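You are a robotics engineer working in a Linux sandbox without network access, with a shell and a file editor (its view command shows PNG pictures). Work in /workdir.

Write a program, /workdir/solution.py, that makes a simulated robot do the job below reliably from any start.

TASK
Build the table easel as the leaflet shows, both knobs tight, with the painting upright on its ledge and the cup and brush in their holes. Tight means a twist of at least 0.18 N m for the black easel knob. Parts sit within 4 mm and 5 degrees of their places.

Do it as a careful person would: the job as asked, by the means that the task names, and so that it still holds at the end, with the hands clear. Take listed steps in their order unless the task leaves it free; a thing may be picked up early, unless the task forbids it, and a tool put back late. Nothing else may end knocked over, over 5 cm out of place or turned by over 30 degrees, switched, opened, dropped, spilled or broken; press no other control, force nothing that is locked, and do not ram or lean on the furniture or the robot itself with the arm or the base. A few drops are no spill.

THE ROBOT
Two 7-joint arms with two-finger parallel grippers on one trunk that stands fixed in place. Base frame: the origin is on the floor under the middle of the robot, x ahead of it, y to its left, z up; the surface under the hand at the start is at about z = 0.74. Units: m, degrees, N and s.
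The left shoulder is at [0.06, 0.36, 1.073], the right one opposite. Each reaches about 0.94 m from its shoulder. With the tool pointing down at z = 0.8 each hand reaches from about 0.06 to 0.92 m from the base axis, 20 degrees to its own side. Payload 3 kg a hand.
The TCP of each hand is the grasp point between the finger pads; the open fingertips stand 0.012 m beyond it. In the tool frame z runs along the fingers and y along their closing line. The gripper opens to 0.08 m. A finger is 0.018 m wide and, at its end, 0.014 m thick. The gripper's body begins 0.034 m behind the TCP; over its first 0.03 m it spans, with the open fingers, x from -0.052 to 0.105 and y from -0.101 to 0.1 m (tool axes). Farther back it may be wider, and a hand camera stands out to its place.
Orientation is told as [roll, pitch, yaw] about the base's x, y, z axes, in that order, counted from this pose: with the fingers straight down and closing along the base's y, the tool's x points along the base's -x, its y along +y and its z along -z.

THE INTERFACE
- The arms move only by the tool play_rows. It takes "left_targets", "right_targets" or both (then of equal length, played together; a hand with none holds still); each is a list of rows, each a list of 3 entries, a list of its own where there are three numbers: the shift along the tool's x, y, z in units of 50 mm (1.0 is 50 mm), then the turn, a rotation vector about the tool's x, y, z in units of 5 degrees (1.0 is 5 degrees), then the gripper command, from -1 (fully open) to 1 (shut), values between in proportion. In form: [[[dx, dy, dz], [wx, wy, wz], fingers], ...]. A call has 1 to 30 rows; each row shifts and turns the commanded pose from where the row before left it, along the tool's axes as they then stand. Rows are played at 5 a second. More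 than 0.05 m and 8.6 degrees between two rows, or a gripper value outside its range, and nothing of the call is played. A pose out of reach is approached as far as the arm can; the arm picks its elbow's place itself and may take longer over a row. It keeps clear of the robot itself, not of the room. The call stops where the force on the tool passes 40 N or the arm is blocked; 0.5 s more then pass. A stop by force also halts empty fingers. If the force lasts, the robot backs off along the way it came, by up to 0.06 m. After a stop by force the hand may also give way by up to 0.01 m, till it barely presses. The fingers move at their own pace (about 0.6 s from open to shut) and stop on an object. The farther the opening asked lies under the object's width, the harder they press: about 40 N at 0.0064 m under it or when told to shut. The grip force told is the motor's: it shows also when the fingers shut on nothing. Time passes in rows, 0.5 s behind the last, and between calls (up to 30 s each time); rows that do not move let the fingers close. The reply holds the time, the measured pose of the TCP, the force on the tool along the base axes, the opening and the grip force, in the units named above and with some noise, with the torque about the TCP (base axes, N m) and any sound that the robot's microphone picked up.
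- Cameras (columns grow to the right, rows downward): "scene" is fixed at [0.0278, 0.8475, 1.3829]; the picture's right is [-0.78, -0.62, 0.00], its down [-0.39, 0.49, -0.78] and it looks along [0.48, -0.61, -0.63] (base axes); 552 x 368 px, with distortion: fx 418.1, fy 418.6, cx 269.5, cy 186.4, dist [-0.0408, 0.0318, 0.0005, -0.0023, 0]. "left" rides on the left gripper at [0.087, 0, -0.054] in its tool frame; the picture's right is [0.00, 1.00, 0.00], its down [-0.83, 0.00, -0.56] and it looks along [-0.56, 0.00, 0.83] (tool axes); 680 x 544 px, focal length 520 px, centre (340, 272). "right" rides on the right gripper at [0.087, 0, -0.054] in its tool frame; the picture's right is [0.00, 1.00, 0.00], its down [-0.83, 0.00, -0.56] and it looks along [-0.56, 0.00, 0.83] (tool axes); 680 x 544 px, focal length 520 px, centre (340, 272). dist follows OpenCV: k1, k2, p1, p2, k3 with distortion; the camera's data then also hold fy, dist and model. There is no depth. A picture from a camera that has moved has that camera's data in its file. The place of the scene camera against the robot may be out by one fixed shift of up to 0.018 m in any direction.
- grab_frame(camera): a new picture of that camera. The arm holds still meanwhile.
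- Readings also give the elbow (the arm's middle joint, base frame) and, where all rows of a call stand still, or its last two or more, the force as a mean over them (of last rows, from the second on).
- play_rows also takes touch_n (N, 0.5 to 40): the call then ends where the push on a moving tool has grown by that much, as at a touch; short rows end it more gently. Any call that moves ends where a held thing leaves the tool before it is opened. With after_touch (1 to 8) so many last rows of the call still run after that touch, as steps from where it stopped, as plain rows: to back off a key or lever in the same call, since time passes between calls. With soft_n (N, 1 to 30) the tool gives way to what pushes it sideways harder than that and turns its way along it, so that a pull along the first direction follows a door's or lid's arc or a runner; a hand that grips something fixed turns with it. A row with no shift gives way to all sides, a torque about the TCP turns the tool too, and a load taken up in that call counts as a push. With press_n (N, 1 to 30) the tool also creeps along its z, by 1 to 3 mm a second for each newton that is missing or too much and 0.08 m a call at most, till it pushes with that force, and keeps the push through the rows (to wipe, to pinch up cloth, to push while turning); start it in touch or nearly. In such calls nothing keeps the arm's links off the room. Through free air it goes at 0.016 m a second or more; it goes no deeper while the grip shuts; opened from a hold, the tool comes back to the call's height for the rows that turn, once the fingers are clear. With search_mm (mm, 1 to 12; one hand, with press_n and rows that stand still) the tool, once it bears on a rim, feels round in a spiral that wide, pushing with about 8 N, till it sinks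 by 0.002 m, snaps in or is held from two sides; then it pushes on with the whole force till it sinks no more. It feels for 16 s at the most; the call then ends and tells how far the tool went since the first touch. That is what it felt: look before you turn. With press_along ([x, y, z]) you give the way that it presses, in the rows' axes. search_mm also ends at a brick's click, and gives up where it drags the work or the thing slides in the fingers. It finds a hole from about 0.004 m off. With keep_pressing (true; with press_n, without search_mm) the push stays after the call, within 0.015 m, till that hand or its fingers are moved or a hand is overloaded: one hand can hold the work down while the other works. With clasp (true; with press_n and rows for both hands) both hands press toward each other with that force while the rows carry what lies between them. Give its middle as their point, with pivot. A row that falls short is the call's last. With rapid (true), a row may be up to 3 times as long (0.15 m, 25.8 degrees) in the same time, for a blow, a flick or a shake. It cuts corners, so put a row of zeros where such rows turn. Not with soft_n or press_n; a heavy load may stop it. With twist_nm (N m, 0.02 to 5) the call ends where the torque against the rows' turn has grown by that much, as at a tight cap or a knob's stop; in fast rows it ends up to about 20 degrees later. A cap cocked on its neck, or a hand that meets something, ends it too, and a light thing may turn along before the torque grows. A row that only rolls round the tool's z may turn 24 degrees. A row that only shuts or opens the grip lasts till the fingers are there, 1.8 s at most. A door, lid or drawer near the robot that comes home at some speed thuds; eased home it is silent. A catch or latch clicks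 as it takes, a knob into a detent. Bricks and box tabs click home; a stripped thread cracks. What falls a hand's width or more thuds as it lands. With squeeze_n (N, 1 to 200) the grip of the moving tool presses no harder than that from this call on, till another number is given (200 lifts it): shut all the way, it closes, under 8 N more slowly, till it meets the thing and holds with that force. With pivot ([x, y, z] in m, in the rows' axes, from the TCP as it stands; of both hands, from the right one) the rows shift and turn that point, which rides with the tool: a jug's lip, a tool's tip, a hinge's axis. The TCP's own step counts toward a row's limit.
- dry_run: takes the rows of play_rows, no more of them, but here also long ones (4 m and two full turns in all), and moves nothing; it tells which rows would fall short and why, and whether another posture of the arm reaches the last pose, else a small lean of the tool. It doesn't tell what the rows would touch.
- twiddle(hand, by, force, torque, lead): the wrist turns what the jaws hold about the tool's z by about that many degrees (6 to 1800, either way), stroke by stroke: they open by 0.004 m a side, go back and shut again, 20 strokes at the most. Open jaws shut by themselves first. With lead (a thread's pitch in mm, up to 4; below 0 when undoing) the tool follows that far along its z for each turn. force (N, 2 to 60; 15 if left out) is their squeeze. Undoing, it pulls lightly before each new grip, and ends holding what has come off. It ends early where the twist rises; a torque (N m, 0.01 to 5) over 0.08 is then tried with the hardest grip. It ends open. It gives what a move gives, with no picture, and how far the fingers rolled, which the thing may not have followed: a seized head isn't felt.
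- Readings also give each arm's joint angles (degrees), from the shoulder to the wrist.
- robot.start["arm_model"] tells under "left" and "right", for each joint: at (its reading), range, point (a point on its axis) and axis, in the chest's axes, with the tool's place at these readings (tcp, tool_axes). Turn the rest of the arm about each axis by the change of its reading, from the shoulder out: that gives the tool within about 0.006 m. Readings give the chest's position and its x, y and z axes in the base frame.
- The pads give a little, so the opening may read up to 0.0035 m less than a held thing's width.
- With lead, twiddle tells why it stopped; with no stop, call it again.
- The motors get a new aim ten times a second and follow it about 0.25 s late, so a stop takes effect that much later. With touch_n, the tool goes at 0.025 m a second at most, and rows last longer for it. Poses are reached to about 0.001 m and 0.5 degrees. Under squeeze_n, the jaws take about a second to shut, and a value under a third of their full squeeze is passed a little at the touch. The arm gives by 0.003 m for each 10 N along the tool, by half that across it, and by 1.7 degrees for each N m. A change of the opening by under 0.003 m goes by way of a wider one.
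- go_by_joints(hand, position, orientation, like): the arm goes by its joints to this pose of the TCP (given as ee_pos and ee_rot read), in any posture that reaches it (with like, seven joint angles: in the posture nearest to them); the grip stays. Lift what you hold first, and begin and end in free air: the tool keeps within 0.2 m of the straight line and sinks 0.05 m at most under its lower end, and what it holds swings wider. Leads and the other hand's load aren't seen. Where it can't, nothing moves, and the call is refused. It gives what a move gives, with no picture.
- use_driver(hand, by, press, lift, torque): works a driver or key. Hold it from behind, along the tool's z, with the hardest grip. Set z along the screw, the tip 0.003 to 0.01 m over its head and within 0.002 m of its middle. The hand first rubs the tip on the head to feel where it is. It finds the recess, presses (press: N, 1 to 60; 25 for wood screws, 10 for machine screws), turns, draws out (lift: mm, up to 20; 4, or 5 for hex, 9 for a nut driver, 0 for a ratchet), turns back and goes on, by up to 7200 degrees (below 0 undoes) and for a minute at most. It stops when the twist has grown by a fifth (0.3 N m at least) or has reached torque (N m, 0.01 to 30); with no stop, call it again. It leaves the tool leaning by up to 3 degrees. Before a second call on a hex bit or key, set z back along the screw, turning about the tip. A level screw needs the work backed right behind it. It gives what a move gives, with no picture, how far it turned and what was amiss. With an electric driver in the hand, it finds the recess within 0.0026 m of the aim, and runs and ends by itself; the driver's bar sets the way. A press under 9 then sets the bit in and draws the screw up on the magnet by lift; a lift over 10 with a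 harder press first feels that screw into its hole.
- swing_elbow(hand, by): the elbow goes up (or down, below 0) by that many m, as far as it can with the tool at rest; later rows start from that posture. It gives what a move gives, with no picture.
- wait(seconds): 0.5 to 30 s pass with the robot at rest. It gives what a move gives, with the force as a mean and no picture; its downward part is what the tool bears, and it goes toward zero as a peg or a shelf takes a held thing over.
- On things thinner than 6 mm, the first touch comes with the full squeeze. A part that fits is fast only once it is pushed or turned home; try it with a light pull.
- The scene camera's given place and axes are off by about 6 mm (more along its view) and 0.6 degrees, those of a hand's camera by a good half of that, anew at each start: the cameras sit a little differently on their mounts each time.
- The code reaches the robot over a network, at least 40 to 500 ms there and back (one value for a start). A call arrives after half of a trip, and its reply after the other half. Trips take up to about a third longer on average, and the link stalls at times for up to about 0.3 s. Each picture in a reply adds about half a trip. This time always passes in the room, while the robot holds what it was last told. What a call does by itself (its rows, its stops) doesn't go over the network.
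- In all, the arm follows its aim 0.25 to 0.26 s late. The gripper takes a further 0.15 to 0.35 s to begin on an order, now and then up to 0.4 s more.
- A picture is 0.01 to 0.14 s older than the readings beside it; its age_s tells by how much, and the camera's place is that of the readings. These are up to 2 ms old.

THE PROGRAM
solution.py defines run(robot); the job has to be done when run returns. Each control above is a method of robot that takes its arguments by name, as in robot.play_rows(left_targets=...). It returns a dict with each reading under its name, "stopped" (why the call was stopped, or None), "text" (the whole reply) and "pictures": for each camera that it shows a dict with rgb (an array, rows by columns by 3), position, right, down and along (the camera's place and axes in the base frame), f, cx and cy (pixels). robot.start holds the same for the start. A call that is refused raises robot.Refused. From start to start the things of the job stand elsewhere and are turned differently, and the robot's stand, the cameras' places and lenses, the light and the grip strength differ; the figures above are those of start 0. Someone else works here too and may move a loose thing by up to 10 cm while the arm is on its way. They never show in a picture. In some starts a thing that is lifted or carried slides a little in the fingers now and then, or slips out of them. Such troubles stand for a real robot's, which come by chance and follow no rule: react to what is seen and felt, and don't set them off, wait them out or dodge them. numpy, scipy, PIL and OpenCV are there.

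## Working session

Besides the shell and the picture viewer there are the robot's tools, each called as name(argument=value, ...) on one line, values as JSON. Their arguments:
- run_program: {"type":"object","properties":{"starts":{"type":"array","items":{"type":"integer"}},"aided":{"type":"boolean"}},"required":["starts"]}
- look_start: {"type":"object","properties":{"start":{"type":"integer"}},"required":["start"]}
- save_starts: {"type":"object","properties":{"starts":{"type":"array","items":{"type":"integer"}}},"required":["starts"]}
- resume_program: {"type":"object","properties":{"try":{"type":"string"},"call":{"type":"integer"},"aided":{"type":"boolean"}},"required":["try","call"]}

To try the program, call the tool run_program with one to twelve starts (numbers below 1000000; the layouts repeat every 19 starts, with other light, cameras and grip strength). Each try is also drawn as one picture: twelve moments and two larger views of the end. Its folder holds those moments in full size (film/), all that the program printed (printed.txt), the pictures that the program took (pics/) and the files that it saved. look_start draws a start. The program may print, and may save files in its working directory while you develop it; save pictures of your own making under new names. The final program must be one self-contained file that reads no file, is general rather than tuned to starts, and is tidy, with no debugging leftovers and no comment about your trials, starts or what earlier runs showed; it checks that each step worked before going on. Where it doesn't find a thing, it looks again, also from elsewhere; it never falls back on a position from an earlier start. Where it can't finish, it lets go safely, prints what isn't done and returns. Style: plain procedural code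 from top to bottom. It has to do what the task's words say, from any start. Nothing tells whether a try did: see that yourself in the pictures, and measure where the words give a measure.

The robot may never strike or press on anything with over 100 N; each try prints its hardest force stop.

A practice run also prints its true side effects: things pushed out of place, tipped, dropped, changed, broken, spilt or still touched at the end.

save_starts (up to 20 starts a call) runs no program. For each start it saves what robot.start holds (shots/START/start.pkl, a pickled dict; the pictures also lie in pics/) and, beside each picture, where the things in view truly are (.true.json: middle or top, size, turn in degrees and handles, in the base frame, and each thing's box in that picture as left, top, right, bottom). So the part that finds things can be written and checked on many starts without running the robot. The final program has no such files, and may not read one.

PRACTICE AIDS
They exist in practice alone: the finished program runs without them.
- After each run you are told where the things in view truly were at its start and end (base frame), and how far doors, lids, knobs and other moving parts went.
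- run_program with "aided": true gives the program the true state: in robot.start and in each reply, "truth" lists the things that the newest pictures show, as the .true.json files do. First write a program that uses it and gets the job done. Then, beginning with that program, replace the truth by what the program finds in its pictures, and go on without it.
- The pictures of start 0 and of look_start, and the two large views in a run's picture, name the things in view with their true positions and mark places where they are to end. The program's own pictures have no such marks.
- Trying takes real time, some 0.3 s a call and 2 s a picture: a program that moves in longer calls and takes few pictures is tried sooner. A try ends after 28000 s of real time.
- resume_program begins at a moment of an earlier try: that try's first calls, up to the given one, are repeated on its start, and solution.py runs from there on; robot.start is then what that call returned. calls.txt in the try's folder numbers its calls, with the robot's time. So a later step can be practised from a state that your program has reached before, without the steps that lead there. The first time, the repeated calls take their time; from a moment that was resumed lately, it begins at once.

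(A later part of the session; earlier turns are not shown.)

```bash
cd /workdir && ls -la src dev runs | head -100 && wc -l src/*.py dev/*.py
```

```text
dev:
total 25752
drwxr-xr-x 3 agent agent    4096 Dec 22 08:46 .
drwxr-xr-x 8 agent agent    4096 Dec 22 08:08 ..
drwxr-xr-x 2 agent agent    4096 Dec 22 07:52 __pycache__
-rw-r--r-- 1 agent agent 3492388 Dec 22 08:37 a.png
-rw-r--r-- 1 agent agent   58003 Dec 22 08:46 all_dump.py
-rw-r--r-- 1 agent agent 1984334 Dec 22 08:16 b.png
-rw-r--r-- 1 agent agent     490 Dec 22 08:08 build.py
-rw-r--r-- 1 agent agent 2001364 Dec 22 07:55 c.png
-rw-r--r-- 1 agent agent     619 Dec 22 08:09 cal0.pkl
-rw-r--r-- 1 agent agent 2066755 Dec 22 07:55 d.png
-rw-r--r-- 1 agent agent    3959 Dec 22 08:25 dbg.py
-rw-r--r-- 1 agent agent    1300 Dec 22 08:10 dims.py
-rw-r--r-- 1 agent agent     224 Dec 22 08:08 env.py
-rw-r--r-- 1 agent agent  356532 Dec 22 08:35 found0.pkl
-rw-r--r-- 1 agent agent  356532 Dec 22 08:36 found1.pkl
-rw-r--r-- 1 agent agent  356532 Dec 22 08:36 found10.pkl
-rw-r--r-- 1 agent agent  356532 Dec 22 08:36 found13.pkl
-rw-r--r-- 1 agent agent  356532 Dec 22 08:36 found14.pkl
-rw-r--r-- 1 agent agent  356532 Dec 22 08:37 found18.pkl
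-rw-r--r-- 1 agent agent  356532 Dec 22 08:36 found2.pkl
-rw-r--r-- 1 agent agent  356532 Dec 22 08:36 found3.pkl
-rw-r--r-- 1 agent agent  356532 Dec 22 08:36 found4.pkl
-rw-r--r-- 1 agent agent  356532 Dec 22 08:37 found5.pkl
-rw-r--r-- 1 agent agent  356532 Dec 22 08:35 found7.pkl
-rw-r--r-- 1 agent agent  356532 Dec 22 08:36 found8.pkl
-rw-r--r-- 1 agent agent 1493250 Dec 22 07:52 l0.png
-rw-r--r-- 1 agent agent 1596466 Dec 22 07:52 l1.png
-rw-r--r-- 1 agent agent 1515833 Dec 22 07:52 l2.png
-rw-r--r-- 1 agent agent    1578 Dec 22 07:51 lib0.py
-rw-r--r-- 1 agent agent 2394248 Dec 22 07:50 m0.png
-rw-r--r-- 1 agent agent 2386909 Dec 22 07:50 m12.png
-rw-r--r-- 1 agent agent  401202 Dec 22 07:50 m18.png
-rw-r--r-- 1 agent agent 2479185 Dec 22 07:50 m6.png
-rw-r--r-- 1 agent agent    1047 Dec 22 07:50 mont.py
-rw-r--r-- 1 agent agent    1309 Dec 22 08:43 o1.txt
-rw-r--r-- 1 agent agent    1258 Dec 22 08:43 o2.txt
-rw-r--r-- 1 agent agent     898 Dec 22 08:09 t_cal.py
-rw-r--r-- 1 agent agent    2810 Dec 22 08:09 t_cal2.py
-rw-r--r-- 1 agent agent    1541 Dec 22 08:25 t_col.py
-rw-r--r-- 1 agent agent     912 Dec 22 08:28 t_d2.py
-rw-r--r-- 1 agent agent    1059 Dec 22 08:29 t_d3.py
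-rw-r--r-- 1 agent agent    2311 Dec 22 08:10 t_dim.py
-rw-r--r-- 1 agent agent    1289 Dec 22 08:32 t_find.py
-rw-r--r-- 1 agent agent     910 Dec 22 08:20 t_ik.py
-rw-r--r-- 1 agent agent     560 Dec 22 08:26 t_map.py
-rw-r--r-- 1 agent agent    1722 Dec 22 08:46 t_plan.py
-rw-r--r-- 1 agent agent     358 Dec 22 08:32 t_s.py
-rw-r--r-- 1 agent agent     194 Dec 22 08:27 t_v.py
-rw-r--r-- 1 agent agent     319 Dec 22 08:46 t_x.py
-rw-r--r-- 1 agent agent     650 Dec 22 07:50 tab.py
-rw-r--r-- 1 agent agent     651 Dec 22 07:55 tile.py
-rw-r--r-- 1 agent agent   29676 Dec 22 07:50 truth.txt
-rw-r--r-- 1 agent agent     527 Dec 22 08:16 tv.py
-rw-r--r-- 1 agent agent     471 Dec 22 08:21 x_survey.py

runs:
total 96
drwxr-xr-x 24 agent agent 4096 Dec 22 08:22 .
drwxr-xr-x  8 agent agent 4096 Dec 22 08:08 ..
drwxr-xr-x  3 agent agent 4096 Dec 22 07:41 002_start1
drwxr-xr-x  4 agent agent 4096 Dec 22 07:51 003_start0
drwxr-xr-x  4 agent agent 4096 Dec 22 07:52 004_start0
drwxr-xr-x  4 agent agent 4096 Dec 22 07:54 005_start0
drwxr-xr-x  4 agent agent 4096 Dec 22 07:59 006_start0
drwxr-xr-x  4 agent agent 4096 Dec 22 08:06 007_start0
drwxr-xr-x  4 agent agent 4096 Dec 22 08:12 008_start1
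drwxr-xr-x  4 agent agent 4096 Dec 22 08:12 008_start10
drwxr-xr-x  4 agent agent 4096 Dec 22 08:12 008_start2
drwxr-xr-x  4 agent agent 4096 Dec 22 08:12 008_start3
drwxr-xr-x  4 agent agent 4096 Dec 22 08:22 009_start0
drwxr-xr-x  4 agent agent 4096 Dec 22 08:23 009_start1
drwxr-xr-x  4 agent agent 4096 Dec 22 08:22 009_start10
drwxr-xr-x  4 agent agent 4096 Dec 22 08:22 009_start13
drwxr-xr-x  4 agent agent 4096 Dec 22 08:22 009_start14
drwxr-xr-x  4 agent agent 4096 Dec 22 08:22 009_start18
drwxr-xr-x  4 agent agent 4096 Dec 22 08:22 009_start2
drwxr-xr-x  4 agent agent 4096 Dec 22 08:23 009_start3
drwxr-xr-x  4 agent agent 4096 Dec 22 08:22 009_start4
drwxr-xr-x  4 agent agent 4096 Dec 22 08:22 009_start5
drwxr-xr-x  4 agent agent 4096 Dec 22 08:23 009_start7
drwxr-xr-x  4 agent agent 4096 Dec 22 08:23 009_start8

src:
total 76
drwxr-xr-x 2 agent agent 4096 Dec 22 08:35 .
drwxr-xr-x 8 agent agent 4096 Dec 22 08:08 ..
-rw-r--r-- 1 agent agent 6413 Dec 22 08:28 10_geometry.py
-rw-r--r-- 1 agent agent 3814 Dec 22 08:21 15_hand.py
-rw-r--r-- 1 agent agent 4321 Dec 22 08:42 20_kit.py
-rw-r--r-- 1 agent agent 9795 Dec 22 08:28 30_fit.py
-rw-r--r-- 1 agent agent 3614 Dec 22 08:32 32_colour.py
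-rw-r--r-- 1 agent agent 3617 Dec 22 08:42 35_room.py
-rw-r--r-- 1 agent agent 6053 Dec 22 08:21 40_motion.py
-rw-r--r-- 1 agent agent 6982 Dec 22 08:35 50_find.py
-rw-r--r-- 1 agent agent 9432 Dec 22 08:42 60_plan.py
   164 src/10_geometry.py
    71 src/15_hand.py
    68 src/20_kit.py
   185 src/30_fit.py
    65 src/32_colour.py
    90 src/35_room.py
   140 src/40_motion.py
   125 src/50_find.py
   153 src/60_plan.py
  1125 dev/all_dump.py
    10 dev/build.py
    61 dev/dbg.py
    25 dev/dims.py
     4 dev/env.py
    38 dev/lib0.py
    19 dev/mont.py
    15 dev/t_cal.py
    49 dev/t_cal2.py
    28 dev/t_col.py
    16 dev/t_d2.py
    20 dev/t_d3.py
    29 dev/t_dim.py
    19 dev/t_find.py
    11 dev/t_ik.py
    11 dev/t_map.py
    25 dev/t_plan.py
     9 dev/t_s.py
     4 dev/t_v.py
     6 dev/t_x.py
    13 dev/tab.py
    13 dev/tile.py
     8 dev/tv.py
     8 dev/x_survey.py
  2627 total
```

```bash
cd /workdir && cat src/00*.py src/10_geometry.py src/15_hand.py src/20_kit.py 2>/dev/null
```

```text
"""Builds the table easel: finds the parts with the hand cameras, then follows the leaflet step by step."""
import itertools

import cv2
import numpy as np
from scipy.spatial import ConvexHull
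from scipy.spatial.transform import Rotation

MM = 0.001
X, Y, Z = np.eye(3)
HANDS = ("left", "right")


# ---------------------------------------------------------------- frames

def turn(axis, degrees):
    return Rotation.from_rotvec(np.asarray(axis, float) * np.radians(degrees)).as_matrix()


def frame(position=(0, 0, 0), rotation=None):
    pose = np.eye(4)
    pose[:3, 3] = position
    if rotation is not None:
        pose[:3, :3] = rotation
    return pose


def frame_mm(x, y, z, rotation=None):
    return frame(np.array([x, y, z]) * MM, rotation)


def inverse(pose):
    return frame(-pose[:3, :3].T @ pose[:3, 3], pose[:3, :3].T)


def apply(pose, points):
    return np.asarray(points) @ pose[:3, :3].T + pose[:3, 3]


def shifted(pose, by):
    return frame(pose[:3, 3] + by, pose[:3, :3])


def unit(vectors):
    return vectors / np.maximum(np.linalg.norm(vectors, axis=-1, keepdims=True), 1e-12)


def turn_between(first, second):
    """Rotation vector (base axes, radians) that takes the first pose's axes to the second's."""
    return Rotation.from_matrix(second[:3, :3] @ first[:3, :3].T).as_rotvec()


def gap(first, second):
    """Distance (m) and angle (degrees) between two poses."""
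    return np.linalg.norm(first[:3, 3] - second[:3, 3]), np.degrees(np.linalg.norm(turn_between(first, second)))


def small_move(step):
    return frame(step[:3], Rotation.from_rotvec(step[3:]).as_matrix())


def align(source, target):
    """The shortest rotation that takes one direction to another."""
    axis = np.cross(source, target)
    return turn(unit(axis), np.degrees(np.arctan2(np.linalg.norm(axis), source @ target)))


def yaw_of(direction):
    return np.degrees(np.arctan2(direction[1], direction[0]))


def wrap(degrees):
    return (degrees + 180) % 360 - 180


# ---------------------------------------------------------------- shapes (given in mm, kept in m)

def solid(corners, edges=None):
    corners = np.asarray(corners, float) * MM
    planes = np.unique(ConvexHull(corners).equations.round(7) + 0.0, axis=0)
    middle = (corners.min(0) + corners.max(0)) / 2
    return {"planes": planes, "corners": corners, "middle": middle,
            "radius": np.linalg.norm(corners - middle, axis=1).max(),
            "edges": [(corners[a], corners[b]) for a, b in edges or []]}


def prism(outline, axis, low, high, sharp=True):
    """A convex outline in the two other axes, drawn out along one axis."""
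    n = len(outline)
    corners = [np.insert(np.array(point, float), axis, level) for level in (low, high) for point in outline]
    edges = [(i + k, (i + 1) % n + k) for i in range(n) for k in (0, n)] + [(i, i + n) for i in range(n)]
    return solid(corners, edges if sharp else None)


def box(x0, x1, y0, y1, z0, z1, sharp=True):
    return prism([(x0, y0), (x1, y0), (x1, y1), (x0, y1)], 2, z0, z1, sharp)


def circle(radius, count):
    angles = np.arange(count) * 2 * np.pi / count
    return radius * np.column_stack([np.cos(angles), np.sin(angles)])


def cylinder(radius, z0, z1, x=0.0):
    return prism(circle(radius, 12) + (x, 0), 2, z0, z1, sharp=False)


def rectangle(x, y, z, width, depth):
    corners = [np.array([x + a * width / 2, y + b * depth / 2, z]) * MM for a, b in ((-1, -1), (1, -1), (1, 1), (-1, 1))]
    return [(corners[i], corners[(i + 1) % 4]) for i in range(4)]


def depth_in(piece, points):
    """Signed distance of points from a convex piece; negative inside."""
    return (points @ piece["planes"][:, :3].T + piece["planes"][:, 3]).max(-1)


def along_line(start, end, spacing):
    count = max(1, int(round(np.linalg.norm(end - start) / spacing)))
    return start + ((np.arange(count) + 0.5) / count)[:, None] * (end - start)


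def skin_of(piece, spacing):
    """Points that cover the surface of a convex piece."""
    corners = piece["corners"]
    points = []
    for a, b, c in corners[ConvexHull(corners).simplices]:
        count = int(max(np.linalg.norm(b - a), np.linalg.norm(c - a), np.linalg.norm(c - b)) / spacing * 2) + 1
        i, j = np.nonzero(np.add.outer(np.arange(count + 1), np.arange(count + 1)) <= count)
        points.append(a + np.outer(i / count, b - a) + np.outer(j / count, c - a))
    points = np.vstack([corners] + points)
    first = np.unique(np.round(points / spacing).astype(int), axis=0, return_index=True)[1]
    return points[np.union1d(first, np.arange(len(corners)))]


def shape(solids, lines=(), rings=(), rods=(), spacing=2.0):
    """A part's model: convex pieces, and points on the edges that a camera can see.

    rings are (centre, axis, radius); rods are (z0, z1, radius0, radius1, x) along the part's z.
    """
    spacing *= MM
    points, tangents = [np.zeros((0, 3))], [np.zeros((0, 3))]
    for start, end in [edge for piece in solids for edge in piece["edges"]]:
        run, tangent = along_line(start, end, spacing), unit(end - start)
        around = circle(0.2 * MM, 16) @ turn(Z, 7)[:2, :2] @ align(Z, tangent)[:, :2].T if tangent[2] > -0.99 else \
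            circle(0.2 * MM, 16) @ turn(Z, 7)[:2, :2] @ np.eye(3)[:2]
        filled = np.min([depth_in(piece, run[:, None] + around) for piece in solids], axis=0) < 0
        run = run[~np.isin(filled.sum(1), (8, 16))]
        points.append(run)
        tangents.append(np.tile(tangent, (len(run), 1)))
    for start, end in lines:
        points.append(along_line(start, end, min(spacing, 2 * MM)))
        tangents.append(np.tile(unit(end - start), (len(points[-1]), 1)))
    for centre, axis, radius in rings:
        spokes = circle(1, max(12, int(2 * np.pi * radius / 1.5))) @ align(Z, axis)[:, :2].T
        points.append((np.array(centre) + radius * spokes) * MM)
        tangents.append(np.cross(axis, spokes))
    flanks = [along_line(np.array([x, 0, z0, r0]) * MM, np.array([x, 0, z1, r1]) * MM, 1.5 * MM) for z0, z1, r0, r1, x in rods]
    corners = np.vstack([piece["corners"] for piece in solids])
    return {"solids": solids, "points": np.vstack(points), "tangents": np.vstack(tangents),
            "flanks": np.vstack([np.zeros((0, 4))] + flanks), "corners": corners,
            "middle": (corners.min(0) + corners.max(0)) / 2,
            "skin": np.vstack([skin_of(piece, 6 * MM) for piece in solids])}



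# ---------------------------------------------------------------- the robot's own shape (tool frame) and reach

DOWN = np.diag([-1.0, 1.0, -1.0])
FINGER = [box(-9, 9, 0, 14, -14, 12), prism([(1, -14), (14, -14), (26, -30), (26, -36), (1, -36)], 0, -10.5, 10.5)]
PALM = [prism([(-20, -34), (20, -34), (31, -75), (31, -105), (-31, -105), (-31, -75)], 1, -102, 102),
        box(-52, -20, -16, 16, -90, -45),
        prism([(28, -98), (80, -60), (99, -50), (112, -72), (95, -90), (28, -114)], 1, -17, 17),
        cylinder(46, -215, -105)]
FINGER_SKIN = np.vstack([skin_of(piece, 5 * MM) for piece in FINGER])
PALM_SKIN = np.vstack([skin_of(piece, 9 * MM) for piece in PALM])
LINK = [cylinder(65, -40, 400)]
LINK_RADIUS = 0.062
EASY_POSTURE = np.array([0, -10, 0, 110, 0, 70, -45.0])

state = {}


def finger_poses(width):
    return [frame(rotation=turn(Z, angle)) @ frame((0, width / 2, 0)) for angle in (0, 180)]


def arm_chain(hand, angles):
    """For rows of joint angles: a point on each joint's axis, the axes, and the tool's poses."""
    model = state["arm"][hand]
    rotation, shift = np.tile(np.eye(3), (len(angles), 1, 1)), np.zeros((len(angles), 3))
    points, axes = [], []
    for joint in range(7):
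        points.append(rotation @ model["point"][joint] + shift)
        axes.append(rotation @ model["axis"][joint])
        step = Rotation.from_rotvec(axes[-1] * np.radians(angles[:, joint] - model["at"][joint])[:, None]).as_matrix()
        rotation, shift = step @ rotation, np.einsum("nij,nj->ni", step, shift - points[-1]) + points[-1]
    poses = np.tile(np.eye(4), (len(angles), 1, 1))
    poses[:, :3, :3], poses[:, :3, 3] = rotation, shift
    return np.stack(points, 1), np.stack(axes, 1), poses @ model["tool"]


def wrist_roll(hand, poses):
    """The tool's spin about the vertical, counted within the wrist's range, and the last joint's angle for it."""
    quaternion = Rotation.from_matrix(poses[..., :3, :3] @ DOWN).as_quat()
    spin = np.degrees(2 * np.arctan2(quaternion[..., 2], quaternion[..., 3]))
    bearing = yaw_of((poses[..., :3, 3] - state["arm"][hand]["point"][0]).T)
    side = 1 if hand == "left" else -1
    roll = wrap(side * (spin - bearing) - EASY_POSTURE[6]) + EASY_POSTURE[6]
    return bearing + side * roll, roll


def postures(hand, poses):
    """The joints' points for tool poses, and how many degrees the joints have to spare (below zero: out of reach)."""
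    low, high = state["arm"][hand]["range"].T
    angles = np.tile(EASY_POSTURE, (len(poses), 1))
    angles[:, 6] = wrist_roll(hand, poses)[1]
    for round_number in range(24):
        points, axes, tools = arm_chain(hand, angles)
        twist = Rotation.from_matrix(poses[:, :3, :3] @ tools[:, :3, :3].transpose(0, 2, 1)).as_rotvec()
        miss = np.hstack([poses[:, :3, 3] - tools[:, :3, 3], 0.3 * twist])
        rates = np.concatenate([np.cross(axes, tools[:, None, :3, 3] - points), 0.3 * axes], axis=2)
        pull = np.radians(EASY_POSTURE - angles) * (1, 1, 1, 1, 1, 1, 0) * (0.3 if round_number < 16 else 0)
        wanted = miss - np.einsum("njk,nj->nk", rates, pull)
        normal = rates.transpose(0, 2, 1) @ rates + 4e-4 * np.eye(6)
        change = pull + (rates @ np.linalg.solve(normal, wanted[..., None]))[..., 0]
        angles = angles + np.degrees(change / np.maximum(1, np.abs(change).max(1, keepdims=True) / 0.35))
    spare = np.minimum(angles - low - (0, 0, 0, 28, 0, 0, 0), high - angles).min(1)
    return points, np.where(np.linalg.norm(miss, axis=1) < MM, spare, -90)


def link_points(points):
    """Points along the forearm and wrist, from the joints' points."""
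    elbow, wrist, roll = points[:, 3], points[:, 4], points[:, 6]
    return np.stack([elbow + share * (wrist - elbow) for share in np.linspace(0, 1, 9)] + [(wrist + roll) / 2 + 0.03 * Z], 1)

# ---------------------------------------------------------------- the kit
# Axes of every part as it sits in the easel: x to the right, y to the back, z up.

def tray(width, depth, holders):
    """An open tray; holders are (x, y, width, depth, height)."""
    x, y = width / 2, depth / 2
    rims = [box(-x, x, -y, 4 - y, 0, 10), box(-x, x, y - 4, y, 0, 10), box(-x, 4 - x, -y, y, 0, 10), box(x - 4, x, -y, y, 0, 10)]
    blocks = [box(u - w / 2, u + w / 2, v - d / 2, v + d / 2, 6, 6 + h) for u, v, w, d, h in holders]
    return shape([box(-x, x, -y, y, 0, 6)] + rims + blocks, spacing=5)


SHAPES = {
    "small_tray": tray(290, 330, [(x, y, 16, 16, 12) for x in (-85, -5) for y in (-5, 40, 85)] + [(x, 135, 14, 14, 20) for x in (-77, -13)]
                       + [(x, 20, 19, 38, 11) for x in (70, 115)] + [(100, 125, 17, 17, 20)] + [(x, -61, 14, 19, 3) for x in (-96, 6)]),
    "long_tray": tray(290, 280, [(0, y, 240, 8, 6) for y in (-55, 55)]),
    "leaflet": shape([box(-218, 218, 0, 30, -1, 0, sharp=False), prism([(0, 0), (200, 0), (165, 300)], 0, -218, 218)], spacing=8),
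    "base": shape([box(-118, 118, -88, 88, 0, 26)],
                  lines=[edge for x in (-85, 85) for edge in rectangle(x, 22, 26, 20.8, 24.8) + rectangle(x, 57, 26, 11, 31)],
                  rings=[((-95, -62, 26), Z, 4.35), ((80, -58, 26), Z, 20.8)], spacing=4),
    "upright": shape([box(-10, 4.5, -12, 12, 0, 198), box(4.5, 10, -12, 12, 0, 73), box(4.5, 10, -12, -3.65, 73, 198),
                      box(4.5, 10, 3.65, 12, 73, 198), cylinder(2.5, 198, 217, -2.75)],
                     rings=[((x, 0, 56), X, 3.4) for x in (-10, 10)], rods=[(199, 215, 2.5, 2.5, -2.75)], spacing=2.5),
    "brace": shape([prism([(0, 0), (45, 0), (45, 8), (11, 33), (0, 33)], 0, -5, 5), box(-5, 5, 8, 38, -14, 0)], spacing=1.5),
    "peg": shape([cylinder(7, -22, 0), cylinder(3, 0, 20)], rings=[((0, 0, -22), Z, 6.5), ((0, 0, 0), Z, 6.8), ((0, 0, 20), Z, 2.2)],
                 rods=[(-20, -1, 7, 7, 0), (1, 18.5, 3, 3, 0)]),
    "ledge": shape([box(-112, 112, -46, -13, 0, 13), box(-74, 74, -13, 13, 0, 13), box(-112, -96, -13, 13, 0, 13),
                    box(96, 112, -13, 13, 0, 13), box(-112, 112, 13, 21, 0, 34), box(-112, 112, -46, -40, 13, 21)], spacing=3),
    "slat": shape([box(-80, 80, -3, 3, 0, 39)], spacing=2.5),
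    "rail": shape([box(-104, 104, -14, 14, 0, 12)], rings=[((x, 0, z), Z, 4) for x in (-87.75, 87.75) for z in (0, 12)], spacing=2.5),
    "knob": shape([cylinder(13.5, 0, 14)], rings=[((0, 0, z), Z, r) for z in (0, 14) for r in (13.3, 3)], rods=[(1, 10, 13.5, 13.5, 0)]),
    "painting": shape([box(-52.5, 52.5, -2, 2, 0, 150)], spacing=2.5),
    "cup": shape([cylinder(20, 0, 34)], rings=[((0, 0, 0), Z, 20), ((0, 0, 34), Z, 20), ((0, 0, 34), Z, 17)], rods=[(1, 33, 20, 20, 0)]),
    "brush": shape([cylinder(4, 0, 154)], rods=[(0, 130, 4, 4, 0)]),
}


MORTISE = 20
FOOT = 26 - MORTISE
PEG_LEVEL = FOOT + 56
SHELF = PEG_LEVEL + 7 + 13
TOP = FOOT + 198


def place(pose, entry, way=-Z, drop=0):
    """A part's place on the base: its pose, how far before that it enters, which way it goes in, and how far it may slide by itself."""
    return {"pose": pose, "entry": entry * MM, "way": way, "drop": drop * MM}


# The leaflet's steps, in their order.
PLACES = {
    "upright left": place(frame_mm(-85, 22, FOOT), MORTISE),
    "upright right": place(frame_mm(85, 22, FOOT, turn(Z, 180)), MORTISE),
    "brace left": place(frame_mm(-85, 34, 26), 14),
    "brace right": place(frame_mm(85, 34, 26), 14),
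    "peg left": place(frame_mm(-95, 22, PEG_LEVEL, turn(Y, 90)), 20, X),
    "peg right": place(frame_mm(95, 22, PEG_LEVEL, turn(Y, -90)), 20, -X),
    "ledge placed": place(frame_mm(0, 22, SHELF - 13), TOP + 19 - SHELF + 13, drop=42),
    "slat low": place(frame_mm(0, 22, SHELF), TOP - SHELF, drop=42),
    "slat middle": place(frame_mm(0, 22, SHELF + 39), TOP - SHELF - 39, drop=54),
    "slat high": place(frame_mm(0, 22, SHELF + 78), TOP - SHELF - 78, drop=12),
    "rail placed": place(frame_mm(0, 22, TOP), 19),
    "knob left": place(frame_mm(-87.75, 22, TOP + 12), 7),
    "knob right": place(frame_mm(87.75, 22, TOP + 12), 7),
    "painting placed": place(frame_mm(0, -14, SHELF), 9),
    "brush placed": place(frame_mm(-95, -62, 6), 20),
    "cup placed": place(frame_mm(80, -58, 16), 10),
}
```

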